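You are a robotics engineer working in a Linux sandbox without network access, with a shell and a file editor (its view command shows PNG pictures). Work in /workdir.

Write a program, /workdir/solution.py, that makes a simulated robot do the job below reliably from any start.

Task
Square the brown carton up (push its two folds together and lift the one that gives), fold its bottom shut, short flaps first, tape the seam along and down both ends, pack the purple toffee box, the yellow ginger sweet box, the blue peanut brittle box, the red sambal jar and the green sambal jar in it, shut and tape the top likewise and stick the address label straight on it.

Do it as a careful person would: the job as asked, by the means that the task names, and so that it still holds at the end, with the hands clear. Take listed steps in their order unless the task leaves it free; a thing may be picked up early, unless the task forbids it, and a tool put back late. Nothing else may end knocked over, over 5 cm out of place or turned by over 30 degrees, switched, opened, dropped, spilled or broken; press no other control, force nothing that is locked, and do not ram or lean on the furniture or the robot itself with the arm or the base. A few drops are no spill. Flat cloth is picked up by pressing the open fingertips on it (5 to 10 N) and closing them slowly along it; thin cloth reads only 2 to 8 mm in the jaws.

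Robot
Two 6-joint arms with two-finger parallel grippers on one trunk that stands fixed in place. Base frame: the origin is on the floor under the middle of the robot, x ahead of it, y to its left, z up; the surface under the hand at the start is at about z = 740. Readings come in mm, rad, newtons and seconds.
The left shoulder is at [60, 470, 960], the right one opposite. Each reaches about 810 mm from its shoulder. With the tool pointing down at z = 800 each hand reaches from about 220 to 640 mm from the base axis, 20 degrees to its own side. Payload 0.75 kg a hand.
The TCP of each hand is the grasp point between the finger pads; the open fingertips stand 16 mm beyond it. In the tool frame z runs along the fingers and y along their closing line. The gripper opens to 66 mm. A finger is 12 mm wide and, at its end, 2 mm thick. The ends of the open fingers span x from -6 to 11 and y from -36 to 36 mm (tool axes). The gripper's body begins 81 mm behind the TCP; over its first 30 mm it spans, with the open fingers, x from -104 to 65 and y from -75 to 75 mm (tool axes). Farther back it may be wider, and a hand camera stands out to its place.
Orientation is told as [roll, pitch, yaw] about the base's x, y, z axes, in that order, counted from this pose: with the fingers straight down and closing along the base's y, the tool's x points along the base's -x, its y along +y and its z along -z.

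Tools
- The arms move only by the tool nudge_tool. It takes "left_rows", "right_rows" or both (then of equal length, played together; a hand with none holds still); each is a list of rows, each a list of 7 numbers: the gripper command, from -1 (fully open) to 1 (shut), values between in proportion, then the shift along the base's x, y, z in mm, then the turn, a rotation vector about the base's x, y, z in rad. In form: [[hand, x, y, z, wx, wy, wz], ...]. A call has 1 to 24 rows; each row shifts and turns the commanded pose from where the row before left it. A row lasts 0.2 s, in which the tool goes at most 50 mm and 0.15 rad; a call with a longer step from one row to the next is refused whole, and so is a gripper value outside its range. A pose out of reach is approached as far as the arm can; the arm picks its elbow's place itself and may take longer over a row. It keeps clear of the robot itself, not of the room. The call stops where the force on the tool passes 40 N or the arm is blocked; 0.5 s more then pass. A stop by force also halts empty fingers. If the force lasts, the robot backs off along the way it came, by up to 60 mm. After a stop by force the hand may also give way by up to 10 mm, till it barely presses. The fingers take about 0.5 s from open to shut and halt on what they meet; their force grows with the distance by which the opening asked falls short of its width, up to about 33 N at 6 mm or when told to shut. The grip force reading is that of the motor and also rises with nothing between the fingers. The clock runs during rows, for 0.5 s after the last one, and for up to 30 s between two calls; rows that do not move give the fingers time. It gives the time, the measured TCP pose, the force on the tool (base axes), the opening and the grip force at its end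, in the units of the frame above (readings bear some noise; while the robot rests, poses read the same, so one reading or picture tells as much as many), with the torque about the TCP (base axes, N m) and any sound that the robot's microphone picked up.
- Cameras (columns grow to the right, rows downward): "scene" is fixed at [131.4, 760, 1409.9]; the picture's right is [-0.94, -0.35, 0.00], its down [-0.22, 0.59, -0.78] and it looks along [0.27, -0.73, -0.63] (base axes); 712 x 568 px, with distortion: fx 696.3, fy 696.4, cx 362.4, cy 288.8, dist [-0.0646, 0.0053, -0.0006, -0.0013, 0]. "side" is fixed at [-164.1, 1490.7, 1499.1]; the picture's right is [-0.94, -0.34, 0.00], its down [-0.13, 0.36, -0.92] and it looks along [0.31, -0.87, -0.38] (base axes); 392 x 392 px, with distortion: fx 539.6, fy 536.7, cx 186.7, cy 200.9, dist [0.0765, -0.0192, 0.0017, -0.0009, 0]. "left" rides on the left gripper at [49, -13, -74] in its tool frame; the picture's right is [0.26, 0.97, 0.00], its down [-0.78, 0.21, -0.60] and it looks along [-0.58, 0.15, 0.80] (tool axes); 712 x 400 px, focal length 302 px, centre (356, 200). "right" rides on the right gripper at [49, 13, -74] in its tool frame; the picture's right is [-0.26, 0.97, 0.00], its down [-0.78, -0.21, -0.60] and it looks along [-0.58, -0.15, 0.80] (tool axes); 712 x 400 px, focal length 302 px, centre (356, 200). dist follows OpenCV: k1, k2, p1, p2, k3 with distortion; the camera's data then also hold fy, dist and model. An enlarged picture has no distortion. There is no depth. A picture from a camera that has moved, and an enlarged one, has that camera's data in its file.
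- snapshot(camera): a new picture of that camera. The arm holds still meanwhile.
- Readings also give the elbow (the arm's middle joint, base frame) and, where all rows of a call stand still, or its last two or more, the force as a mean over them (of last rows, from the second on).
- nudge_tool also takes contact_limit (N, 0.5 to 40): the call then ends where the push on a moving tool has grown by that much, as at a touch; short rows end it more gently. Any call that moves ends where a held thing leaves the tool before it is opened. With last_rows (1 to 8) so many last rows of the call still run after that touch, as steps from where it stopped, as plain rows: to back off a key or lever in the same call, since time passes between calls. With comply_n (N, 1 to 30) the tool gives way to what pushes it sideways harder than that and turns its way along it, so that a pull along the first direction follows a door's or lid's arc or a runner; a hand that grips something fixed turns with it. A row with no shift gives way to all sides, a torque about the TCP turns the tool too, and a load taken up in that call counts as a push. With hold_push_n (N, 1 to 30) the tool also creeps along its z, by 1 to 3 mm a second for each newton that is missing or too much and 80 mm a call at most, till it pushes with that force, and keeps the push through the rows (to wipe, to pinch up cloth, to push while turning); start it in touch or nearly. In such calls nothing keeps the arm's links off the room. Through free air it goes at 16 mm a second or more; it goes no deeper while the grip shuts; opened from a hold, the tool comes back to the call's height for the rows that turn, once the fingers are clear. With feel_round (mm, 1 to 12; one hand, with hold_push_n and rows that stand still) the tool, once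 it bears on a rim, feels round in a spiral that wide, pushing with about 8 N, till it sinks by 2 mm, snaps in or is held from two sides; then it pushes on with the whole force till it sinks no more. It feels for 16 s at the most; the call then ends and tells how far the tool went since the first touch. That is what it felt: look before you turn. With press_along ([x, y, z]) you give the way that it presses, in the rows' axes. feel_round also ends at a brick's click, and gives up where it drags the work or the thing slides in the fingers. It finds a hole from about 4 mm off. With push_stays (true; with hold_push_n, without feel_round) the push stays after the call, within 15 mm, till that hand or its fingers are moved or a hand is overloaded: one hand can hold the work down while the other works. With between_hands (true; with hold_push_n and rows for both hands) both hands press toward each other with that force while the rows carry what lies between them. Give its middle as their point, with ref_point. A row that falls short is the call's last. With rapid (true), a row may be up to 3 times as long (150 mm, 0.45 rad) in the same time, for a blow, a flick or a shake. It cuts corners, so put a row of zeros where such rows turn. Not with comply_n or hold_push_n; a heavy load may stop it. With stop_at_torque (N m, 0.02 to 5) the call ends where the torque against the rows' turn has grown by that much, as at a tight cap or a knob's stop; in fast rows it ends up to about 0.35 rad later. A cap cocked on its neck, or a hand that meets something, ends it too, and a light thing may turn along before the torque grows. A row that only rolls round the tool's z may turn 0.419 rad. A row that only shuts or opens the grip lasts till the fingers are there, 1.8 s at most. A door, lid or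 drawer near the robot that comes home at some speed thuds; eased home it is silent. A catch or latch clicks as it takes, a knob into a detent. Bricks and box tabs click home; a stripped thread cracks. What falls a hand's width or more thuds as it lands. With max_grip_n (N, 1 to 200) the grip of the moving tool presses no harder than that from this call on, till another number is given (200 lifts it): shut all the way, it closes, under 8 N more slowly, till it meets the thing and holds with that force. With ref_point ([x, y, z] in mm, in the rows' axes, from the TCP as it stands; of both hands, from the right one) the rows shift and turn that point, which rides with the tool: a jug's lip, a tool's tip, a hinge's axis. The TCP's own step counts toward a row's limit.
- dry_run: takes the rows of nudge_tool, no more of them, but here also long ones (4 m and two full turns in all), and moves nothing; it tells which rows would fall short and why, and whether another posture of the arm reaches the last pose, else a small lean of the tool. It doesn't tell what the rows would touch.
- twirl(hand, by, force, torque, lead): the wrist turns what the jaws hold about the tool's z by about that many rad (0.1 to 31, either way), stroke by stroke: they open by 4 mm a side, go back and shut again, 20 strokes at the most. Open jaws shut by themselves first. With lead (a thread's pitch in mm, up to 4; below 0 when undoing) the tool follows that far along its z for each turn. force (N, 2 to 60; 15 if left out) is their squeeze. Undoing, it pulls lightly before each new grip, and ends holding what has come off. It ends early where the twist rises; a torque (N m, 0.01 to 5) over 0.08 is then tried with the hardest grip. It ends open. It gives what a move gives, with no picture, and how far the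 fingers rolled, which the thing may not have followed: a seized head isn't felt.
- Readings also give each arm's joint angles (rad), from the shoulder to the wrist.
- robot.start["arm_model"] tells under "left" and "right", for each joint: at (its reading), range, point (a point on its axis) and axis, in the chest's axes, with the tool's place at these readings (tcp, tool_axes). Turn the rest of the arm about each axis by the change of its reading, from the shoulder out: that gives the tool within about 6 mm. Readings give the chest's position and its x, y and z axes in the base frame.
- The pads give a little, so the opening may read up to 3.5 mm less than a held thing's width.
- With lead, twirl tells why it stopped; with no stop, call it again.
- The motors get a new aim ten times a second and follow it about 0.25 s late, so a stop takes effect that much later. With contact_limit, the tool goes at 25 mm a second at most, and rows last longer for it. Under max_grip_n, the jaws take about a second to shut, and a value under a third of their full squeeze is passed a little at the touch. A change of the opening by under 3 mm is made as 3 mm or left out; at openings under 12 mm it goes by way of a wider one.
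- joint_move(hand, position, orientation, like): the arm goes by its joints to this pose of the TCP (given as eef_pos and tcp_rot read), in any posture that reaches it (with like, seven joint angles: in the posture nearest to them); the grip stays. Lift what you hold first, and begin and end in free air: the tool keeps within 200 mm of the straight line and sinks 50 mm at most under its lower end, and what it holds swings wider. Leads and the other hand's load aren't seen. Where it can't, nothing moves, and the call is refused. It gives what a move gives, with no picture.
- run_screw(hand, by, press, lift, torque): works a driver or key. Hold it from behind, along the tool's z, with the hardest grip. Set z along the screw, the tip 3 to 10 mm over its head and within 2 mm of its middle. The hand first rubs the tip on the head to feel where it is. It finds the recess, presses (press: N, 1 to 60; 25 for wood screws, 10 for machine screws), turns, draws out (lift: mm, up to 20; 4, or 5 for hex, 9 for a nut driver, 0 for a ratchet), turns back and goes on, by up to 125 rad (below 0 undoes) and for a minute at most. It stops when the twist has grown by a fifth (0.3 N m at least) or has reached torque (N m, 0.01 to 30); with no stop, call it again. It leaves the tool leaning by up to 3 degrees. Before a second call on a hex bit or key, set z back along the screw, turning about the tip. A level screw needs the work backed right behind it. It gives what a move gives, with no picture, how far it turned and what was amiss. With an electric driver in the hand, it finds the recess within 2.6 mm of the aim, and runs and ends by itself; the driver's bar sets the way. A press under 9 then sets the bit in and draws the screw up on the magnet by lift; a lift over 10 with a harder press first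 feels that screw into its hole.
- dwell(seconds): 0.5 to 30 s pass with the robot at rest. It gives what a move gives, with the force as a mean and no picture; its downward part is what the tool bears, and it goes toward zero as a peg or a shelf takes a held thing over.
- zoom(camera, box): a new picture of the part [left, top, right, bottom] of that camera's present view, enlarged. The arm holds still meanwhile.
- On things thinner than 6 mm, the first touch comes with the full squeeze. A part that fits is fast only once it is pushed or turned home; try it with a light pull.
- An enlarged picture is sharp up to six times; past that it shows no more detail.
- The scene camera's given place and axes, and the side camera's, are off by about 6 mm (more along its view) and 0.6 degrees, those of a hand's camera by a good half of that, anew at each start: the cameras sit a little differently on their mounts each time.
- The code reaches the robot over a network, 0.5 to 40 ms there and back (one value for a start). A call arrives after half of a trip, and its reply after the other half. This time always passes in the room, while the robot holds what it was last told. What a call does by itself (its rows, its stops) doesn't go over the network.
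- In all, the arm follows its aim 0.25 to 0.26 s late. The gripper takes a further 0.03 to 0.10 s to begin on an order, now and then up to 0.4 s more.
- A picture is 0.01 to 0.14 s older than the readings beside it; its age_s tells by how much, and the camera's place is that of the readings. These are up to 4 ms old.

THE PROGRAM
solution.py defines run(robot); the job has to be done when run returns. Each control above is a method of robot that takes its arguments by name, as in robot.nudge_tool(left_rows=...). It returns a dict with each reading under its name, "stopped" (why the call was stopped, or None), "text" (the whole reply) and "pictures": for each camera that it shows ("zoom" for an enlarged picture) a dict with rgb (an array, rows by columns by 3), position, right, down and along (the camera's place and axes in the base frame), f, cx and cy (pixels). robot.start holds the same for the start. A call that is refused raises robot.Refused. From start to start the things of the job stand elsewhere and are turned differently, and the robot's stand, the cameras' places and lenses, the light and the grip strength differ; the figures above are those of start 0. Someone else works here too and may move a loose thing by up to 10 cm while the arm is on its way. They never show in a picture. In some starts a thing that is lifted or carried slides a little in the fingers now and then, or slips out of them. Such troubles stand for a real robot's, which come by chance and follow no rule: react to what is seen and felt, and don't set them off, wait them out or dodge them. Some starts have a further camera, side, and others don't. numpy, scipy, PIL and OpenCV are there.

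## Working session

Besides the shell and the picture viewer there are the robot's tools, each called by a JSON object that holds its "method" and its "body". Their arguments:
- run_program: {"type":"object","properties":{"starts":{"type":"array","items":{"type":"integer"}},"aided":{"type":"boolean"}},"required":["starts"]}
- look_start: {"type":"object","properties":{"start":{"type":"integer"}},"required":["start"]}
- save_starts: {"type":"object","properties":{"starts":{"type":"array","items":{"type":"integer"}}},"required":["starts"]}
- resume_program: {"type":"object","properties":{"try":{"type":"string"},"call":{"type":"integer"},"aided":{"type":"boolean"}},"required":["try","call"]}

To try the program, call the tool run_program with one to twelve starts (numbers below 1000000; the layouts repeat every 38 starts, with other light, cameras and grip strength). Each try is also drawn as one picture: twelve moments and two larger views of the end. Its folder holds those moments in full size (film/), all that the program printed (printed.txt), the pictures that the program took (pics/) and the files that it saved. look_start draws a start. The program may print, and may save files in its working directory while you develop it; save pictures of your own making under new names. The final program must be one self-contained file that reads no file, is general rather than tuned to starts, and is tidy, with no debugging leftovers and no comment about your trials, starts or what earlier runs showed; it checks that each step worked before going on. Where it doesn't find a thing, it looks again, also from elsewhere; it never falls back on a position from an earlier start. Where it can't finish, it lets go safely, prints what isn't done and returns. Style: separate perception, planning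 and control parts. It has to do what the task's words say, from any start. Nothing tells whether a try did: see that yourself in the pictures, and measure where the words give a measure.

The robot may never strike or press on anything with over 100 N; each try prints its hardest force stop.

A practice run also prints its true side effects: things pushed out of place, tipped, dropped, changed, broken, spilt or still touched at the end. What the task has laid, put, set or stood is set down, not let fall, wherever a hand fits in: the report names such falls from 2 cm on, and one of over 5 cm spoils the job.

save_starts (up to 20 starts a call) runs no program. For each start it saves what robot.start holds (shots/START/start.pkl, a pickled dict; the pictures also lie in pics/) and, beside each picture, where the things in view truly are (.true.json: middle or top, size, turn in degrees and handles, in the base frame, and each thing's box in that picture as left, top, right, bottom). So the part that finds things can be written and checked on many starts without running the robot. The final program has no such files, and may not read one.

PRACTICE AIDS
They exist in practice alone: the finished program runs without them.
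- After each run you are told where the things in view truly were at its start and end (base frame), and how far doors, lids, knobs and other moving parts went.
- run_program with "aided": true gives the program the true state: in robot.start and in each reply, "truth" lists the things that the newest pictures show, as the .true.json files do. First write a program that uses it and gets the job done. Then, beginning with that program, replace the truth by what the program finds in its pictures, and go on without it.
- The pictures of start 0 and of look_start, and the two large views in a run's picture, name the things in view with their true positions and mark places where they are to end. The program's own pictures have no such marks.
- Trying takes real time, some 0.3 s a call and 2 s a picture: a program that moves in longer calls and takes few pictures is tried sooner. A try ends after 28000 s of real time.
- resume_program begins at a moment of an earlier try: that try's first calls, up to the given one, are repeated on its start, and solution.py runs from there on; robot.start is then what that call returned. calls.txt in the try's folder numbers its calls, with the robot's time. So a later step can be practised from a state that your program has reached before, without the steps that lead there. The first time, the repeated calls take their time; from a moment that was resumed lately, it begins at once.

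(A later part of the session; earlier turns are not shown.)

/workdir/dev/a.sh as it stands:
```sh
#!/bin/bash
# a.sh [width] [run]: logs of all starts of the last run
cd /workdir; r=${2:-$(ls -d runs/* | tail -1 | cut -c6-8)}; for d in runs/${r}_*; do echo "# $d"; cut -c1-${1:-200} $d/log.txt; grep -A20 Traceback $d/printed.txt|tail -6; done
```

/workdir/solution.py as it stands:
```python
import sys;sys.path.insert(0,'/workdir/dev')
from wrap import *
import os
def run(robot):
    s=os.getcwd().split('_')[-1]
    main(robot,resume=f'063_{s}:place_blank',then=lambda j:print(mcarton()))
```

```bash
cd /workdir; dev/a.sh 150 068; dev/a.sh 150 069
```

```text
# runs/068_start13
l 0 R [ 394 -181  744] [-1.  -4.   0.3] [-2 -7  5] L [391 227 739] [ 0  5 11] th2 t2 [396 108 746] -89.0
l 0 R [ 394 -181  744] [-1.4 -4.1  0.3] [ -5 -17   7] L [391 227 739] [-3 13 10] th2 t2 [396 108 746] -89.0
l 0 R [ 394 -180  744] [-1.8 -5.7 -0.2] [ -2 -20  10] L [391 226 739] [-2 22  7] th2 t2 [397 108 746] -89.0
l 10 R [ 391 -180  746] [ 1.5 -5.4  8.4] [  3 -16  -3] L [391 227 739] [-4 23  7] th3 t2 [396 108 746] -90.0
l 22 R [ 393 -179  762] [-0.7 -6.3  3.7] [  3 -17   0] L [390 226 739] [-2 20  3] th8 t2 [396 108 746] -89.0
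l 40 R [ 394 -175  784] [ -1.4 -10.2  -0.5] [ 2 -8  0] L [391 226 740] [-2 15  4] th16 t2 [397 108 746] -89.0
l 60 R [ 391 -170  803] [  1.7 -15.2   0.6] [ 2 -6 -1] L [390 226 739] [-2 10  5] th22 t2 [396 108 746] -90.0
l 78 R [ 390 -161  824] [  2.7 -24.2  -1.9] [ 2 -3  0] L [391 226 739] [-2 12  7] th30 t2 [395 108 746] -90.0
a 43 R [ 393 -163  860] [-0.1 -2.  -1.3] [ 0 -8  4] L [393 197 741] [-2 11  1] th46 t3 [398  79 747] -90.0
a 56 R [ 395 -164  885] [-2.6  0.4 -1.3] [ 0 -6  4] L [393 167 746] [-2  9  1] th60 t4 [399  49 750] -89.0
a 68 R [ 389 -152  906] [ 3.9 -4.6 -5.3] [-2 -5  2] L [384 134 752] [-2  5  0] th78 t5 [392  17 753] -88.0
a 80 R [ 391 -148  913] [ 1.3  0.2 -2.8] [-2 -4  2] L [387 119 756] [-1  5  0] th86 t6 [394   2 755] -89.0
a 90 R [ 392 -129  917] [ 0.   0.3 -4.1] [-1 -3  7] L [389 110 758] [-3  6 -1] th96 t7 [396  -6 756] -88.0
a 96 R [ 391 -113  913] [-1.5  1.1 -1.6] [ 1 -1 10] L [393 279 843] [ 2  0 -2] th94 t0 [396  -5 742] -88.0
a 112 R [390 -69 904] [-0.6  2.7 -4. ] [-3  1 14] L [392 280 844] [ 2  0 -3] th109 t0 [396  -5 742] -88.0
a 124 R [388 -37 879] [0.8 2.2 4.8] [-2 -3  3] L [391 280 843] [1 1 0] th128 t0 [396 -23 742] -89.0
a 134 R [393 -22 866] [-5.4  7.  -0.7] [-4 -6  5] L [391 280 843] [ 1 -1 -2] th135 t0 [396 -23 742] -89.0
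a 134 R [393 -22 866] [-0.1  0.1 -0.7] [-4 -4  7] L [391 280 843] [ 2  0 -2] th135 t0 [396 -23 742] -89.0
   M[395 -28 829] yaw-89 cor88 up[0 0 0 0] lo[0 0 0 0] sh0.99 | T[396, -26, 742] -89/0 w90~,90~ B 0~ 0~ 0~ 0~ T 0~ 0~ 0~ 0~
== square_up call 196 sim 261 real 90 T[396, -26, 742] -89/0 w90~,90~ B 0~ 0~ 0~ 0~ T 0~ 0~ 0~ 0~
M[395 -28 829] yaw-89 cor88 up[0 0 0 0] lo[0 0 0 0] sh0.99
== then 196
# runs/069_start26
l 0 R [ 397 -177  745] [-2.  -2.9 -0.7] [-2 -8  5] L [395 232 739] [-4  8 13] th2 t2 [401 108 746] -90.0
l 0 R [ 396 -176  744] [-0.9 -3.3 -0.4] [ -5 -18   9] L [395 232 739] [-1 12  5] th2 t2 [401 108 746] -91.0
l 0 R [ 397 -178  744] [-1.5 -2.3  0.3] [ -3 -24   9] L [395 231 739] [-2 25  9] th2 t2 [401 108 746] -90.0
l 10 R [ 394 -176  745] [ 1.  -3.8  8.7] [  3 -14  -3] L [395 231 739] [-2 21  6] th2 t2 [401 108 746] -91.0
l 22 R [ 396 -176  762] [-0.5 -4.3  3.8] [  2 -15  -2] L [394 231 739] [-2 19  5] th8 t2 [401 108 746] -91.0
l 40 R [ 395 -172  784] [ 0.4 -8.   0.3] [ 2 -8 -2] L [394 231 739] [-3 15  5] th15 t2 [401 108 746] -91.0
l 60 R [ 393 -167  804] [  2.5 -13.3  -0.1] [ 2 -4 -1] L [395 232 739] [-4 12  5] th22 t2 [400 108 746] -91.0
l 78 R [ 392 -158  824] [  3.5 -21.7  -1.7] [ 2 -6  0] L [396 232 739] [-2  7  1] th30 t2 [401 107 746] -91.0
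a 43 R [ 396 -158  859] [ 1.2 -2.  -0.7] [-1 -9  4] L [398 206 739] [-2 15  4] th44 t2 [403  82 746] -91.0
a 56 R [ 401 -158  885] [-3.8  0.7 -2.3] [ 0 -8  5] L [396 173 742] [-2 10  0] th60 t3 [403  50 748] -90.0
a 68 R [ 393 -148  906] [ 3.7 -3.9 -6.3] [-2 -4  2] L [389 140 746] [-1  5  0] th77 t4 [396  17 750] -90.0
a 80 R [ 393 -141  913] [ 3.9 -1.1 -3.1] [-2 -4  2] L [390 120 749] [-2  3  0] th86 t5 [397  -2 751] -90.0
a 90 R [ 395 -121  916] [ 2.1 -2.2 -3.8] [-2 -3  7] L [392 117 749] [-2  4 -1] th95 t5 [399  -6 752] -90.0
a 96 R [ 394 -105  913] [-1.5 -0.3 -1.4] [ 0 -2 12] L [400 287 843] [ 2 -1 -2] th96 t0 [399  -6 742] -91.0
a 112 R [394 -61 902] [-1.7  1.2 -2.5] [-2  2 13] L [398 287 844] [ 3  0 -3] th111 t0 [399  -6 742] -91.0
a 124 R [393 -32 876] [-0.1  3.3  7.4] [-5 -4  2] L [398 287 844] [ 2  0 -1] th130 t0 [399 -26 742] -91.0
a 134 R [395 -16 866] [-5.   5.6 -2. ] [-5 -6  7] L [398 287 844] [ 3  0 -2] th135 t0 [400 -22 742] -91.0
a 134 R [396 -16 866] [-0.8 -0.1 -2.4] [-1 -2  7] L [398 287 844] [ 2  0 -2] th135 t0 [401 -21 742] -91.0
   M[398 -19 829] yaw-91 cor92 up[0 0 0 0] lo[0 0 0 0] sh0.99 | T[401, -25, 742] -91/0 w90~,111~ B -0~ 0~ 0~ 0~ T -0~ 0~ 0~ 0~
== square_up call 151 sim 190 real 95 T[401, -25, 742] -91/0 w90~,111~ B -0~ 0~ 0~ 0~ T -0~ 0~ 0~ 0~
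M[398 -19 829] yaw-91 cor92 up[0 0 0 0] lo[0 0 0 0] sh0.99
== then 151
```

```bash
cd /workdir; for r in 028 030 033 043 044; do echo "### $r"; cat runs/${r}_*/solution.py | cut -c1-220; done
```

```text
### 028
import sys;sys.path.insert(0,'/workdir/dev')
from lib import *
def run(robot):
    b=boot(robot);b.show();h='left'
    b.g[h]=-1
    b.path({'right':[(b.p('right')+Z*60,None),(A(330,-350,1050),R0)]},step=45,astep=.14)
    cam=b.snap('scene');b.carton()
    c=b.truth['brown carton'];C=A(*c['centre']);u=Rz(c['yaw']*D)@A(1,0,0);v=np.cross(Z,u)
    M0=C+u*13+Z*87;G=C+u*26-v*116+Z*171.5;a=30
    R=frame(v*np.cos(a*D)+u*np.sin(a*D),x=-u)
    b.go(h,b.p(h)+Z*100,step=45)
    jgo(b,{h:(G-v*70+Z*60-u*100,R)})
    settle(b,{h:(G-v*60,R)},n=1);b.snap(h)
    settle(b,{h:(G,R)},n=1);b.snap(h)
    b.grip(h,1);b.zoom_at('scene',M0,230,cam);b.carton()
    p0,R=b.cmd[h];yaw=-30*D-c['yaw']*D
    def pose(s):
        Q=Rz(yaw*np.clip(2*s-1,0,1))@rv(-u*90*D*min(1,s*1.5));M=M0+(A(390,-40,876)-M0)*s+Z*(90*np.sin(np.pi*min(s*1.5,1))+50*min(1,s*4))
        return (M+Q@(p0-M0),Q@R)
    for s0 in (0,1/3,2/3):
        b.path({h:[pose(s0+k/3/10) for k in range(1,11)]});b.zoom_at('scene',M0+Z*70,260,cam);b.carton()
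    b.rel(h,-Z*50,step=10);b.zoom_at('scene',M0+Z*70,260,cam);b.carton()
    b.grip(h,-1);b.rel(h,Z*80);b.zoom_at('scene',M0+Z*70,260,cam);b.carton();allc(b)
### 030
import sys;sys.path.insert(0,'/workdir/dev')
from lib import *
def run(robot):
    b=boot(robot);h='left';cam=b.snap('scene');b.g[h]=1
    c=b.truth['brown carton'];C=A(*c['centre']);u=Rz(c['yaw']*D)@A(1,0,0);v=np.cross(Z,u)
    M0=C+u*13+Z*87
    p0,R=b.cmd[h];yaw=-45*D-c['yaw']*D
    def pose(s):
        Q=Rz(yaw*np.clip(2*s-1,0,1))@rv(-u*90*D*min(1,s*1.5));M=M0+(A(360,-50,876)-M0)*s+Z*(90*np.sin(np.pi*min(s*1.5,1))+50*min(1,s*4))
        return (M+Q@(p0-M0),Q@R)
    b.path({h:[pose(k/24) for k in range(1,25)]},astep=.14,step=45)
    b.rel(h,-Z*52,step=10);b.grip(h,-1);b.rel(h,Z*70);b.snap('scene');b.carton()
    M,s,n,w=box_true(b);print(M,s,n,w);sd={'left':-1,'right':1}
    def fp(h,a,r=68):
        o=s*sd[h];H=M+o*120+Z*47;lean=np.interp(a,(60,130),(32,18))*D
        R=frame(-Z*np.cos(lean)-o*np.sin(lean),x=-o)
        t=H+r*(Z*np.cos(a*D)-o*np.sin(a*D))+3.7*(o*np.cos(a*D)+Z*np.sin(a*D))
        return t-R@A(np.interp(a,(60,120),(11,-6)),0,16),R
    b.g={h:1 for h in SH}
    jgo(b,{h:(fp(h,-20)[0]+Z*70,fp(h,-20)[1]) for h in SH})
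    settle(b,{h:fp(h,-20) for h in SH},n=1)
    a0=-20
    for a1 in (15,50,90,20,140,60):
        b.path({h:[fp(h,a) for a in np.linspace(a0,a1,int(abs(a1-a0)/7)+1)[1:]] for h in SH});a0=a1
        b.zoom_at('scene',M+Z*50,200,cam);b.carton()
    b.take(robot.dwell(seconds=20));b.snap('scene');b.carton()
### 033
import sys;sys.path.insert(0,'/workdir/dev')
from lib import *
def run(robot):
    b=boot(robot);cam=b.snap('scene')
    M,s,n,w=box_true(b);print(M,s,n,w);sd={'left':-1,'right':1};d=Rz(w*D)@s;o0=np.cross(d,Z)
    def fp(h,a,r=66):
        o=unit(o0+s)*sd[h];H=M+s*sd[h]*120+Z*47;lean=np.interp(a,(0,60,130),(10,26,22))*D
        R=frame(-Z*np.cos(lean)-o*np.sin(lean),x=n if h=='right' else -n)
        R=frame(R[:,2],y=o*np.sign(R[:,1]@o))
        t=H+r*(Z*np.cos(a*D)-o*np.sin(a*D))+3.7*(o*np.cos(a*D)+Z*np.sin(a*D))
        return t-R@A(2,16*np.sign(R[:,1]@o),16),R
    b.g={h:0.03 for h in SH}
    for h in SH: print(path_margin(h,[fp(h,a) for a in range(-10,100,10)]))
    P={h:fp(h,-8) for h in SH}
    jgo(b,{h:(P[h][0]+Z*42,P[h][1]) for h in SH})
    settle(b,P,n=1)
    a0=-8
    for a1 in (10,20,35,60,90,20):
        b.path({h:[fp(h,a) for a in np.linspace(a0,a1,int(abs(a1-a0)/7)+1)[1:]] for h in SH});a0=a1
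        b.zoom_at('scene',M+Z*50,200,cam);b.carton()
### 043
import sys;sys.path.insert(0,'/workdir/dev')
from lib import *
def run(robot):
    b=boot(robot);cam=b.snap('scene');off={'left':A(12,12,0),'right':A(0,0,-6)}
    M,s,n,w=box_true(b);sd={'left':1,'right':-1}
    def fp(h,a):
        o=n*sd[h];H=M+o*85+Z*50.5+s*(-10 if h=='left' else 10)+off[h]
        r=66;lo=np.interp(a,(0,40,90),(0,12,30));ls=-25 if h=='left' else 20
        z=-unit(Z+o*np.tan(lo*D)+s*np.tan(ls*D))
        R=frame(z,y=n);sg=np.sign(R[:,1]@o)
        t=H+r*(Z*np.cos(a*D)-o*np.sin(a*D))+3.7*(o*np.cos(a*D)+Z*np.sin(a*D))
        return t-R@A(2,18*sg,16),R
    b.g={h:-.09 for h in SH};b.quiet=True;bias=None
    b.path({h:[fp(h,-8)] for h in SH})
    for As in ((0,8,16,24),(32,41,50),(60,70),(80,88,92)):
        bias=track(b,{h:[fp(h,a) for a in As] for h in SH},bias=bias);b.show()
        b.zoom_at('scene',M+Z*50,200,cam);b.carton()
    b.take(robot.dwell(seconds=8))
    b.path({h:[fp(h,70),fp(h,50),(fp(h,50)[0]+Z*45+n*sd[h]*10,None)] for h in SH})
    b.rel('right',Z*20-n*150,step=45);b.zoom_at('scene',M+Z*50,200,cam);b.carton()
    M,s,n,w=box_true(b);h='left';R=frame(-unit(Z-s*.6),y=n);T=M-s*70+Z*54+off[h]-R@A(2,0,16)
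    b.g[h]=-1;settle(b,{h:(T+Z*60,R)},n=1);b.snap(h)
    track(b,{h:[(T+Z*z,R) for z in (40,25,12,4,0,-3)]},fmax=18);b.show();b.zoom_at('scene',M+Z*50,200,cam);b.carton()
### 044
import sys;sys.path.insert(0,'/workdir/dev')
from lib import *
def run(robot):
    b=boot(robot);cam=b.snap('scene')
    M,s,n,w=box_true(b);h='left';R=frame(-unit(Z-s*.6),y=n);T=M-s*70+Z*54-R@A(2,0,16)+A(-2,-2,0)
    b.g[h]=-1;b.g['right']=-1;settle(b,{h:(T+Z*75,R)},n=1);b.snap(h);b.quiet=True
    track(b,{h:[(T+Z*z,R) for z in (55,40,25,12,4,0,-3)]},fmax=20);b.quiet=False;b.show();b.zoom_at('scene',M+Z*50,200,cam);b.carton();b.snap(h)
    h='right'
    jgo(b,{h:(A(330,-440,1000),Ry(10*D)@R0)});b.snap(h)
    g=b.truth['red tape gun'];G=A(*g['centre']);gx=Rz(g['yaw']*D)@A(1,0,0);gy=np.cross(Z,gx)
    be=30*D
    R=frame(-Z*np.cos(be)+gx*np.sin(be),y=gy);P=G-gx*42-gy*17-Z*5
    b.g[h]=-.5;settle(b,{h:(P-R[:,2]*80,R)},n=1)
    settle(b,{h:(P,R)},n=2)
    b.grip(h,1);b.snap(h)
    b.rel(h,Z*120,step=10);b.take(robot.dwell(seconds=1));b.show();b.snap(h);tr(b,'red tape gun')
```

```bash
cd /workdir; for r in 030 033 043 044; do echo "### $r"; tail -32 runs/${r}_*/log.txt | cut -c1-170; done
```

```text
### 030
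 t=62.2 | l p=[ 433.7    2.4 1020.5] dp=[  2.6  -1.3 -21.1] dR=[2.1 1.6 1. ] F=[ 1.8 -3.3 -1.7] w=2.6/26
 t=64.0 | l p=[432.3   2.4 991.6] dp=[ 1.2 -1.3  2. ] dR=[0.4 0.5 0.5] F=[-0.2 -0.2  8.8] w=2.6/26
 t=65.3 | l p=[431.2   3.8 986.6] dp=[ 0.1  0.1 -3. ] dR=[0.6 0.8 1. ] F=[-0.1 -0.9  1.8] w=65.3/0
 t=66.4 | l p=[ 431.     4.2 1051.8] dp=[-0.1  0.5 -7.8] dR=[0.9 1.3 1.2] F=[-3.5  3.7 -1.7] w=65.3/0
   carton [295.0, -111.0, 876.0] -42.0 90 wall 80 bot LRFB 1 1 0 -1 top ?~ 0~ ?~ -0
[363.7 -57.9 876. ] [ 0.7 -0.7  0. ] [ 0.7  0.7 -0. ] 79.5
### 033
[363.7 -57.9 876. ] [ 0.7 -0.7  0. ] [ 0.7  0.7 -0. ] 79.5
[(np.float64(0.73), array([ 1.1,  0.4,  1.3, -0.1,  1.3,  1.9])), (np.float64(-0.03), array([ 1.1,  0.4,  1.3,  3.1, -1.3, -1.2]))]
[(np.float64(-0.02), array([0.6, 0.6, 0.9, 0.2, 1.7, 3. ])), (np.float64(0.09), array([ 0.6,  0.6,  0.9, -3. , -1.7, -0.1]))]
!!margin right [0.6 0.6 0.7 0.2 1.9 3.1]
 t=72.9 | l p=[ 280.6   20.1 1045. ] dp=[ 4.5 -3.6 -3.4] dR=[ 2.6 -0.7 -0. ] F=[ 2.7 -4.9  0.5] w=32.3/0 | r p=[ 451.2 -145.8 1045.3] dp=[-0.1 -6.4 -3.1] dR=[-1.9  1.1  1
 t=73.8 | l p=[ 279.5   22.  1003.4] dp=[ 3.4 -1.7 -3. ] dR=[ 2.7 -0.6  0.1] F=[ 1.9 -4.7  0.5] w=32.3/0 | r p=[ 451.8 -144.1  994.2] dp=[  0.5  -4.7 -12.2] dR=[-2.4  1.9
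 t=74.5 | l p=[ 274.5   22.  1005.7] dp=[ 1.6 -3.2 -3.4] dR=[ 2.9 -0.6  0. ] F=[ 2.  -3.6 -0.7] w=32.3/0 | r p=[ 452.1 -140.7 1004.9] dp=[  1.3  -5.5 -12.4] dR=[-2.4  1.8
 t=75.4 | l p=[ 284.5   10.1 1010.9] dp=[-5.   1.   3.1] dR=[ 2.4  0.2 -0. ] F=[-2.   6.1 -1. ] w=32.7/1 | r p=[ 440.4 -134.4 1006.1] dp=[ 2.5 -9.5 -1.7] dR=[-2.1  0.6  1
   carton [295.0, -113.0, 877.0] -42.0 90 wall 80 bot LRFB 6 4 0 -1 top 1~ 0 ?~ -0~
 t=76.2 | l p=[ 291.1    3.2 1009.9] dp=[-5.4  1.7  4. ] dR=[ 2.7  0.2 -0.2] F=[-4.7  5.4  1.1] w=33.0/1 | r p=[ 437.5 -129.2 1004.9] dp=[  6.7 -11.9  -1. ] dR=[-2.1  0.2
   carton [298.0, -115.0, 876.0] -42.0 90 wall 81 bot LRFB 14 11 0 -1 top 1~ 0 ?~ -0~
 t=77.1 | l p=[ 300.1  -10.8 1007.4] dp=[-6.2 -1.8  7.8] dR=[ 2.1 -0.1 -0.4] F=[-2.6  2.8  2.4] w=33.3/2 | r p=[ 430.7 -120.5 1000.1] dp=[  9.6 -13.7   0.5] dR=[-2.   0.2
   carton [304.0, -123.0, 877.0] -41.0 90 wall 84 bot LRFB 23 28 -0 -1 top 1~ 0 ?~ -0~
 t=78.3 | l p=[316.  -27.  988.5] dp=[-2.5 -4.7  7.9] dR=[ 1.3 -0.8 -0.2] F=[ 0.  -2.1  6.2] w=32.3/0 | r p=[ 417.7 -106.   983.2] dp=[  8.9 -12.5   2.6] dR=[-1.7 -0.3  0
   carton [304.0, -124.0, 876.0] -41.0 90 wall 85 bot LRFB 50 58 -3 -4 top 1~ 0 ?~ -0~
 t=79.6 | l p=[326.7 -30.8 957.7] dp=[ 0.5 -0.2  9.8] dR=[ 1.1 -1.   0.6] F=[-0.3  1.   2.9] w=32.3/0 | r p=[407.4 -95.8 954.1] dp=[  6.3 -10.6   6.2] dR=[-1.   0.2  0.4]
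   carton [306.0, -122.0, 876.0] -41.0 90 wall 88 bot LRFB 79 89 -2 -2 top 1~ 0 ?~ -0~
 t=82.2 | l p=[298.2   0.7 998.3] dp=[ 1.7 -0.8 -7.6] dR=[ 3.3 -0.2  0.7] F=[-0.2  0.6 -1.7] w=32.7/0 | r p=[ 427.  -120.8 1003. ] dp=[-3.8 -3.5 -2.9] dR=[-1.5  1.4  1.6]
   carton [304.0, -122.0, 876.0] -42.0 90 wall 88 bot LRFB 35 37 -1 -2 top 1~ 0 ?~ -0~
### 043
 t=315.8 | l p=[ 399.2    7.7 1010.5] dp=[18.3 13.4 18.3] dR=[-0.7 -1.8  2.5] F=[4.  6.  3.1] w=37.0/3 | r p=[328.7 -94.7 999.1] dp=[-10.5  -1.2  -5.1] dR=[-1.4  1.5  1. 
   carton [299.0, -99.0, 876.0] -48.0 90 wall 88 bot LRFB 88 92 12 15 top ?~ ?~ -0 2~
 t=318.2 | l p=[370.2 -12.5 991.8] dp=[28.6 17.5 14.3] dR=[-0.7 -1.6  3.6] F=[4.8 1.9 2.3] w=37.0/2 | r p=[349.3 -78.6 983.4] dp=[-4.8  4.1  1.9] dR=[0.4 0.3 0.6] F=[-1.5
   carton [301.0, -97.0, 876.0] -48.0 90 wall 88 bot LRFB 89 92 51 52 top ?~ ?~ 6 2~
 t=320.2 | l p=[368.8 -15.6 978.3] dp=[30.9 17.  23.3] dR=[-1.5 -2.1  4. ] F=[6.5 5.5 5.8] w=33.7/0 | r p=[356.6 -75.1 982.4] dp=[-1.7  4.5 19.5] dR=[ 1.9 -0.9  0.3] F=[-
   carton [306.0, -93.0, 876.0] -48.0 90 wall 88~ bot LRFB 89 92 56 66 top ?~ ?~ 2 4
 t=322.7 | l p=[369.4 -13.9 948.1] dp=[53.3 30.3 16.1] dR=[-0.8 -2.4  6.3] F=[9.5 8.5 6.6] w=32.3/0 | r p=[353.1 -80.8 967.3] dp=[ 2.2  5.3 23.2] dR=[ 2.4 -1.7 -0.1] F=[-
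   carton [300.0, -99.0, 876.0] -48.0 90 wall 88~ bot LRFB 90 92 76 90 top ?~ ?~ 8 -1
   carton [301.0, -95.0, 876.0] -46.0 90 wall 88~ bot LRFB 89 92 44 53 top 1 0~ 1~ 0
 t=340.9 | l p=[323.1  28.  945.6] dp=[ 0.6 -2.3 31.2] dR=[-2.5 -2.3 -0.6] F=[-2.7  3.4 14.1] w=65.7/0 | r p=[ 226.2 -183.2 1047.2] dp=[-0.5  1.9 -1.7] dR=[-0.1  0.3  0.3
   carton [292.0, -112.0, 876.0] -42.0 90 wall 88 bot LRFB 90 92 44 90 top 1 0~ 1~ 0
### 044
 t=335.9 | l p=[ 313.4   14.4 1029. ] dp=[ 2.8 -1.5  9.3] dR=[-0.5 -0.9 -0.4] F=[ 2.1 -2.   0.2] w=66.0/0
 t=336.6 | l p=[ 312.1   17.7 1022.8] dp=[ 3.9  0.5 11.4] dR=[-0.2 -1.3 -0.1] F=[ 2.4 -3.7  0. ] w=66.0/0
 t=341.8 | l p=[310.5  14.3 945.9] dp=[ 0.7 -8.2 42.5] dR=[-4.1 -3.3 -0.8] F=[-3.7  3.2 16.9] w=65.0/0 | r p=[ 226.3 -183.2 1047.2] dp=[-1.7 -1.5 -1.2] dR=[-0.2  0.1  0.1
   carton [302.0, -93.0, 876.0] -46.0 90 wall 88 bot LRFB 90 92 85 90 top 1 ?~ -0 2~
 t=345.6 | r p=[ 323.2 -439.9 1000.7] dp=[-6.8  0.1  0.7] dR=[ 0.9  1.  -0.1] F=[-2.  -0.5 -1.1] w=66.0/0
```

```bash
cd /workdir; cat dev/gun.py | cut -c1-220; for r in 053 054 055; do echo "### $r"; cat runs/${r}_*/solution.py | cut -c1-240; tail -40 runs/${r}_*/log.txt | cut -c1-170; done
```

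```text
from lib import *
def gun_true(b,T):
    g=b.truth['red tape gun'];C=A(*g['centre']);G=b.R('right')@T[0].T
    d=unit(C-A(*g['handles'][0]));d0=G@unit([93.6,17,0]);G=rv(np.cross(d0,d))@G
    return C+G@ROLLER,G
def rep(b,T,M,s,n,tag=''):
    P,G=gun_true(b,T);p,R=b.p('right'),b.R('right');Pr=p+R@T[0].T@(ROLLER-T[1]);B=np.array([s,n,Z])
    print(tag,'roller true',B@(P-M),'read',B@(Pr-M),'gx',B@G[:,0]*57.3,'F',B@b.F('right'),'w',b.w('right'),'red tape gun' in b.fresh,b.truth['red tape gun']['yaw'],b.truth['red tape gun']['tilt'],'q',b.q('right')/D)
    return P-Pr
def roll_to(b,T,pts,s,**kw):
    """pts [(P,phi)]"""
    h='right';q=b.qc.get(h,b.q(h));Q=[];pt=T[0].T@(ROLLER-T[1])
    for P,ph in pts:
        q=softik(h,q,*gun_tool(P,ph*D,s,T),pt=pt);Q.append(q)
    return qpath(b,{h:Q},**kw)
class G:
    def __init__(g,robot,be=32,off=(-4,-8,33)):
        g.b=b=boot(robot);g.cam=b.snap('scene');b.g['right']=1;b.quiet=True
        g.M,g.s,g.n,w=box_true(b);T=gun_T(be*D,(-44,-17,-5));g.T=(T[0]@Rz(np.pi),T[1]);b.qc={};g.B=np.array([g.s,g.n,Z]);g.off=g.B.T@A(*off)
    def go(g,pts,pic=True,half=200,at=90):
        b=g.b;r=roll_to(b,g.T,[(g.M+g.s*a+Z*z+g.off,ph) for a,z,ph in pts],g.s)
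        if r['stopped']: print('STOP',r['stopped'])
        ex=[l for l in r['text'].split('\n') if 'sound' in l or 'hear' in l]
        if ex: print(ex)
        if pic: b.zoom_at('scene',g.M+g.s*at+Z*60,half,g.cam);rep(b,g.T,g.M,g.s,g.n,str(pts[-1]))
def heard(r): return ' '.join(l for l in r['text'].split('\n') if l.startswith('heard'))
class G2(G):
    verb=True;bias=np.zeros(3);ot=A(4,5,-15);dz=15.
    def read(g):
        b=g.b;return g.B@(b.p('right')+b.R('right')@g.T[0].T@(ROLLER-g.T[1])-g.M)+g.ot
    def step(g,a,z,ph,ds=0,top=False,pic=False,free=False):
        """ds: push along s; top: push down"""
        b=g.b;t=A(a,0,z);c=t-g.ot+g.bias+A(ds,0,-g.dz if top else 0)
        r=roll_to(b,g.T,[(g.M+g.B.T@c,ph)],g.s);e=t-g.read();F=g.B@b.F('right')
        if ds: e[0]=0
        if top: e[2]=0;g.dz=np.clip(g.dz+np.clip((2-ph*.05-F[2])*.9,-5,6),-10,45)
        g.bias=g.bias+np.clip(e*.6,-8,8)
        if g.verb or heard(r) or r['stopped']: print(f'{a},{z},{ph} rd',g.read(),'F',F,'bias',g.bias,f'dz {g.dz:.0f} w',b.w('right'),heard(r),r['stopped'] or '')
        if pic: b.zoom_at('scene',g.M+Z*60,220,g.cam);P,Gm=gun_true(b,g.T);print('    true',g.B@(P-g.M),g.B@Gm[:,0]*57.3);b.carton()
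def lift(b,h,dz):
    z=b.p(h)[2]+dz
    for i in range(10):
        e=z-b.p(h)[2]
        if e<3: break
        b.rel(h,Z*min(e*1.2+8,30))
### 053
import sys;sys.path.insert(0,'/workdir/dev')
from gun import *
def run(robot):
    g=G(robot,46,(-4,0,25));go=g.go;b=g.b;M,s,n=g.M,g.s,g.n
    go([(180,60,-20),(160,20,-20),(145,15,-20)])
    go([(120,20,-20),(105,25,-20)])
    go([(105,35,-20),(105,45,-20)])
    go([(105,55,-20),(105,65,-20),(95,55,-15),(85,40,-10)])
    go([(60,40,0),(40,40,10)])
    h='left';b.quiet=False
    b.go(h,b.p(h)+Z*25,b.R(h));R=frame(-(Z+n*.7-s*.5),y=n);P=M-s*40+n*60+Z*54-R[:,2]*16
    b.go(h,P+Z*25,R,1);b.quiet=True;track(b,{h:[(P+Z*z,R) for z in (15,5,0,-3,-5)]},fmax=16);b.show()
    go([(20,40,18),(0,40,25),(-30,40,35)],at=0)
    go([(-60,40,45),(-100,40,55)],at=0)
    b.snap(h)
(145, 15, -20) roller true [146.7   8.3  15.1] read [140.6   2.4  32.1] gx [-15.7   1.9 -55.1] F [ 1.9  3.3 -4.5] w 21.8 True 128.0 92 q [ 18.7  15.9  79.1  39.6  55.6 -3
(105, 25, -20) roller true [138.2  10.9  21.2] read [123.9   3.   39.9] gx [-11.6   3.  -56. ] F [ 5.3  3.2 -2.7] w 22.1 True 121.0 93 q [ 21.9  12.6  81.6  36.   52.5 -2
['heard: rip']
(105, 45, -20) roller true [137.4   5.6  33.6] read [123.2  -0.6  52.5] gx [-12.    1.8 -56. ] F [ 3.7  0.8 -5.7] w 22.1 True 124.0 92 q [ 21.9  12.5  79.2  34.4  55.2 -2
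(85, 40, -10) roller true [130.6  15.8  57.5] read [111.7   9.1  69.9] gx [ -0.2   3.7 -57.2] F [5.6 4.1 2.4] w 22.4 True 42.0 94 q [ 31.4   7.7  79.6  18.2  50.  -15.1]
['heard: rip']
(40, 40, 10) roller true [44.2  4.2 69.9] read [35.   2.8 70.1] gx [ 14.6   0.6 -55.4] F [ 0.  -2.  -3.3] w 21.8 True -42.0 90 q [ 56.4   7.9  77.1 -18.4  53.3  12.1]
 t=379.6 | l p=[308.7  19.8 945.7] dp=[ -1.9   5.4 -24.9] dR=[2.5 1.5 0.2] F=[ 1.  -3.3  3.5] w=66.0/0
 t=381.3 | l p=[378.2  54.  942.6] dp=[ -5.9   8.5 -24.5] dR=[ 3.6  1.6 -0.9] F=[-2.4  2.8  0.9] w=0.0/20
 t=384.9 | l p=[387.4  44.6 941.7] dp=[ 3.4 10.4 -9.7] dR=[ 2.   0.9 -0.4] F=[-3.4  5.1 11.6] w=0.0/20 | r p=[ 397.5  -55.2 1133.5] dp=[1.3 3.  4.6] dR=[-0.3 -0.5  1.5] F
(-30, 40, 35) roller true [-33.9   6.9  74.7] read [-36.9   1.6  65.4] gx [ 36.6   2.4 -44. ] F [ 2.3 -2.1 -6.1] w 21.8 True -42.0 90 q [ 81.2  27.2  56.8 -49.2  74.9  23
['heard: snap']
(-100, 40, 55) roller true [-96.2  -4.6  68.3] read [-97.   -6.2  55.8] gx [ 48.8   4.6 -29.6] F [-1.2  1.7 -3.4] w 21.8 True -41.0 91 q [ 93.7  55.2  21.7 -64.5  92.4  1
### 054
import sys;sys.path.insert(0,'/workdir/dev')
from gun import *
def run(robot):
    b=boot(robot);h='left';b.cmd[h]=(b.p(h)-Z*40,b.R(h));b.quiet=True
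    about(b,h,b.p(h),Z*18*D);b.snap('scene');b.carton();about(b,h,b.p(h),-Z*3*D);c=b.cmd[h];robot.start=b.last
    g=G2(robot,46);b=g.b;b.cmd[h]=c;M,s,n=g.M,g.s,g.n;st=g.step;b.carton()
    st(185,60,-25);st(170,10,-25);st(160,-10,-25);st(155,-12,-25,pic=True)
    st(137,-12,-25,-15)
    for z in (-12,-4,4,12,20,32,44,54): st(137,z,-25,-32)
    st(134,62,-22,-22);st(126,68,-18,-10,True);st(112,67,-12,0,True,pic=True)
    for a in (95,75,55,35): st(a,67,-8,0,True)
    lift(b,h,22);R=frame(-(Z+n*.7-s*.5),y=n);P=M+s*0+n*62+Z*54-R[:,2]*16
    bias={h:b.cmd[h][0]-b.p(h)};b.go(h,P+Z*25+bias[h],R,1);track(b,{h:[(P+Z*z,R) for z in (20,10,0,-3,-5,-5,-5)]},fmax=16,bias=bias);b.show()
    for a,ph in ((10,0),(-15,5),(-40,10),(-65,15),(-90,22),(-110,30)): st(a,67,ph,0,True,pic=a<-100)
   carton [303.0, -93.0, 876.0] -46.0 90 wall 90 bot LRFB 90 92 84 90 top 1 ?~ -1~ ?~
185,60,-25 rd [185.7   1.4  60.5] F [-1.5 -4.  -5.7] bias [-0.4 -0.9 -0.3] dz 15 w 21.8  
170,10,-25 rd [170.2   1.    5.2] F [ 1.6  2.5 -4.4] bias [-0.5 -1.5  2.6] dz 15 w 21.8  
160,-10,-25 rd [158.9  -1.3 -15.9] F [ 1.7  3.9 -3.8] bias [ 0.2 -0.7  6.1] dz 15 w 21.8  
155,-12,-25 rd [155.4  -0.4 -13.8] F [ 2.4  3.6 -3.4] bias [-0.1 -0.4  7.2] dz 15 w 21.8  
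    true [155.6  -1.  -17.7] [-20.5   1.9 -53.5]
   carton [303.0, -93.0, 876.0] -46.0 90 wall 90 bot LRFB 90 92 84 90 top 1 ?~ -1~ ?~
137,-12,-25 rd [133.8   0.6 -12.1] F [ 4.5  3.2 -4.3] bias [-0.1 -0.8  7.3] dz 15 w 21.8  
137,-12,-25 rd [128.2   1.5 -13.5] F [ 5.5  3.3 -4.1] bias [-0.1 -1.7  8.2] dz 15 w 22.4  
137,-4,-25 rd [127.   -3.1 -10.9] F [ 4.8  1.5 -6. ] bias [-0.1  0.2 12.4] dz 15 w 22.1  
137,4,-25 rd [126.1  -2.    0.2] F [ 4.5 -0.1 -5.7] bias [-0.1  1.4 14.6] dz 15 w 22.1  
137,12,-25 rd [125.6  -0.6  11.1] F [ 5.  -0.6 -6. ] bias [-0.1  1.7 15.2] dz 15 w 22.4  
137,20,-25 rd [125.4  -0.1  18.9] F [ 4.  -0.6 -5.8] bias [-0.1  1.8 15.9] dz 15 w 22.4  
137,32,-25 rd [125.3   0.8  30.8] F [ 4.5  1.2 -5.9] bias [-0.1  1.3 16.6] dz 15 w 22.4  
137,44,-25 rd [124.9   0.3  43.2] F [ 3.4  0.5 -5.4] bias [-0.1  1.2 17. ] dz 15 w 22.4  
137,54,-25 rd [124.7   1.2  54.9] F [ 3.3  0.3 -5.1] bias [-0.1  0.5 16.5] dz 15 w 22.4 heard: rip 
134,62,-22 rd [117.5   3.1  65.6] F [ 1.2 -0.5 -5. ] bias [-0.1 -1.4 14.3] dz 15 w 22.4  
126,68,-18 rd [119.5   3.7  62.5] F [ 1.4  4.3 -1.2] bias [-0.1 -3.6 14.3] dz 19 w 22.1  
112,67,-12 rd [119.6   2.2  58.5] F [ 2.9  3.9 -1.2] bias [-4.7 -4.9 14.3] dz 22 w 21.8  
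    true [129.6   6.1  58.8] [ -5.7   3.  -56.9]
   carton [303.0, -93.0, 876.0] -46.0 90 wall 90 bot LRFB 91 92 84 90 top 1 ?~ -1~ ?~
95,67,-8 rd [114.6   0.9  56.4] F [ 5.2  3.6 -0.9] bias [-12.7  -5.5  14.3] dz 25 w 22.1  
75,67,-8 rd [96.2  4.5 57.9] F [6.8 4.6 1. ] bias [-20.7  -8.2  14.3] dz 26 w 24.1  
55,67,-8 rd [90.5  5.  56.6] F [9.4 6.  0.9] bias [-28.7 -11.2  14.3] dz 28 w 24.8  
35,67,-8 rd [68.   5.  56.9] F [11.4  5.6  1.7] bias [-36.7 -14.2  14.3] dz 28 w 28.4  
 t=399.6 | l p=[411.4  17.9 959.1] dp=[ 4.3 -4.6 49.6] dR=[-0.8  0.2  0.9] F=[ 5.6 -8.9 19.1] w=0.0/20 | r p=[ 403.3  -82.3 1126.7] dp=[3.7 1.7 3.5] dR=[-0.3 -0.9  0.6] F
10,67,0 rd [ -2.5 -12.1  52.1] F [ 5.9 -4.4 -4.3] bias [-29.2  -6.9  14.3] dz 34 w 22.1  
-15,67,5 rd [-25.9  -4.7  46.9] F [ 2.6 -4.2 -4.1] bias [-22.6  -4.1  14.3] dz 39 w 23.1  
-40,67,10 rd [-65.   -4.2  41.4] F [ 1.6 -3.9 -5.9] bias [-14.6  -1.6  14.3] dz 45 w 21.8 heard: snap 
-65,67,15 rd [-82.3  -2.5  35.4] F [ 2.  -3.  -6.1] bias [-6.6 -0.1 14.3] dz 45 w 21.8  
-90,67,22 rd [-99.4   1.3  35.7] F [ 3.4 -3.1 -5.8] bias [-1.  -0.8 14.3] dz 45 w 21.8  
-110,67,30 rd [-114.4    0.7   36.5] F [ 3.6 -3.8 -6. ] bias [ 1.7 -1.2 14.3] dz 45 w 21.8  
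    true [-110.2  -40.8   58.5] [ 32.6  -9.3 -46.2]
   carton [310.0, 74.0, 876.0] -76.0 90 wall 92~ bot LRFB 89 92 50 67 top 1~ 0 -1~ ?~
### 055
import sys;sys.path.insert(0,'/workdir/dev')
from gun import *
def run(robot):
    g=G2(robot,46);b=g.b;M,s,n=g.M,g.s,g.n;st=g.step;g.ot=A(4,5,-19);g.verb=False
    for z0,ds in ((-15,-48),(-3,-48),(-3,-32),(8,-18),(8,-32),(8,-48)):
        print('TEST',z0,ds)
        st(185,z0+10,-25);st(160,z0,-25);st(150,z0,-25);st(148,z0,-25)
        st(137,z0,-25,-15);g.verb=True;st(137,z0,-25,ds)
        for z in (8,16,26): g.verb=z>20;st(137,z0+z,-25,ds)
        g.verb=False;st(160,z0+26,-25);st(200,70,-25);st(220,140,-10);st(220,170,0);b.zoom_at('scene',M+s*120+Z*20,110,g.cam);st(220,100,-25)
TEST -15 -48
137,-15,-25 rd [117.4   0.7 -16.2] F [ 6.7  2.5 -3.3] bias [-0.2 -2.4  8.1] dz 15 w 23.4  
137,11,-25 rd [116.6  -0.5   7.8] F [ 5.4  1.  -6.1] bias [-0.2  0.9 16.9] dz 15 w 23.1  
160,11,-25 rd [159.1   0.9  27.4] F [-0.4 -3.6 -5.2] bias [0.4 0.4 8.9] dz 15 w 22.1 heard: rip 
200,70,-25 rd [197.2   2.9  79.4] F [-2.1 -3.9 -7. ] bias [ 2.1 -1.3  3.3] dz 15 w 22.1 heard: snap 
TEST -3 -48
137,-3,-25 rd [117.5   1.6  -4.1] F [ 7.2  1.8 -3.3] bias [-0.4 -2.6  7.7] dz 15 w 23.4  
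137,23,-25 rd [116.7   0.1  23.3] F [ 4.8  0.2 -6.6] bias [-0.4  0.7 15. ] dz 15 w 23.1 heard: rip 
220,140,-10 rd [222.4   4.1 144.2] F [-0.8 -2.6 -5. ] bias [ 0.  -3.5  0. ] dz 15 w 21.8 heard: snap 
TEST -3 -32
137,-3,-25 rd [129.1   0.7  -4.2] F [ 6.2  3.2 -3.9] bias [-0.8 -2.   8.1] dz 15 w 22.4  
137,23,-25 rd [126.9  -0.7  20.9] F [ 3.7  1.3 -6.3] bias [-0.8  1.4 15.4] dz 15 w 22.1  
160,23,-25 rd [158.8   0.   39. ] F [-1.9 -3.7 -6.9] bias [-0.1  1.4  7.4] dz 15 w 21.8 heard: rip 
220,140,-10 rd [220.6   4.4 143.5] F [-2.  -5.1 -6.8] bias [ 0.8 -3.8  0.2] dz 15 w 21.8 heard: snap 
TEST 8 -18
137,8,-25 rd [134.2  -0.7   7.6] F [ 3.9  3.9 -4.8] bias [-1.1 -2.1  7.9] dz 15 w 21.8 heard: rip 
137,8,-25 rd [134.1  -0.3   6.8] F [ 4.9  4.1 -3.3] bias [-1.1 -1.9  8.6] dz 15 w 21.8  
137,34,-25 rd [132.8  -0.3  33.5] F [ 2.8 -0.9 -5.6] bias [-1.1  0.9 12.6] dz 15 w 21.8  
200,70,-25 rd [199.    2.7  76.4] F [-2.5 -4.1 -6.8] bias [ 0.7 -1.   1.5] dz 15 w 21.8 heard: snap 
TEST 8 -32
137,8,-25 rd [128.5   0.2   7. ] F [ 6.4  3.8 -3.6] bias [-0.7 -2.6  8.5] dz 15 w 22.4  
137,24,-25 rd [126.8  -1.2  22. ] F [ 4.3 -0.3 -6. ] bias [-0.7  0.4 14.6] dz 15 w 22.4 heard: rip 
137,34,-25 rd [126.6  -0.1  34.3] F [ 4.5 -0.6 -5.7] bias [-0.7  0.4 14.4] dz 15 w 22.4  
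160,34,-25 rd [159.   -0.5  47.9] F [-1.5 -2.4 -5.3] bias [-0.1  0.7  6.4] dz 15 w 21.8 heard: rip 
220,140,-10 rd [221.1   4.2 144.6] F [-2.2 -5.3 -6.7] bias [ 0.4 -3.  -0.1] dz 15 w 21.8 heard: snap 
TEST 8 -48
137,8,-25 rd [118.    2.4   6.3] F [ 6.7  3.2 -3.3] bias [-0.1 -4.4  8.3] dz 15 w 23.4  
137,24,-25 rd [117.5  -2.6  20.8] F [ 5.7 -0.  -6.6] bias [-0.1 -1.  14.6] dz 15 w 23.1 heard: rip 
137,34,-25 rd [117.4  -0.8  32.6] F [ 5.3 -1.  -6.7] bias [-0.1 -0.5 15.5] dz 15 w 23.1  
220,140,-10 rd [222.8   4.1 145.7] F [-2.  -4.8 -6.5] bias [ 0.3 -3.6 -0.7] dz 15 w 21.8 heard: snap 
```

```bash
cd /workdir; grep -n "ROLLER\|def gun_T\|def gun_tool" -A4 dev/lib.py | head -30; ls runs/053_start3/ runs/053_start3/pics | head -60 | tr '\n' ' '; ls runs/04[4-9]*/*.png runs/05[0-5]*/*.png | tr '\n' ' '
```

```text
259:def gun_T(be,gp=(-50,-17,0)):
260-    """tool axes and TCP in the gun frame"""
261-    return frame(A(np.sin(be),0,-np.cos(be)),y=A(0,1,0)),A(*gp)
262:ROLLER=A(141,-50,0)
263:def gun_tool(P,phi,s,T):
264-    """tool pose that puts the roller at P, gx turned phi from straight down toward +s"""
265-    gx=-Z*np.cos(phi)+s*np.sin(phi);gy=s*np.cos(phi)+Z*np.sin(phi);G=np.column_stack([gx,gy,np.cross(gx,gy)])
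266:    return P+G@(T[1]-ROLLER),G@T[0]
267-def softik(h,q,p,R,pt=np.zeros(3),wr=150.,lam=8.):
268-    """joints near q that put tool point pt where (p,R) has it and the axes nearly so"""
269-    q0=q.copy();q=q.copy();P=p+R@pt
270-    for i in range(25):
runs/053_start3/: calls.txt film film.png log.txt pics printed.txt solution.py  runs/053_start3/pics: 232_scene.json 232_scene.png 234_zoom.json 234_zoom.png 236_zoom.json 236_zoom.png 238_zoom.json 238_zoom.png 240_zoom.json 240_zoom.png 242_zoom.json 242_zoom.png 251_zoom.json 251_zoom.png 253_zoom.json 253_zoom.png 254_left.json 254_left.png runs/044_start3/film.png runs/045_start3/film.png runs/046_start3/film.png runs/047_start3/film.png runs/048_start3/film.png runs/049_start3/film.png runs/050_start3/film.png runs/051_start3/film.png runs/052_start3/film.png runs/053_start3/film.png runs/054_start3/film.png runs/055_start3/film.png 
```

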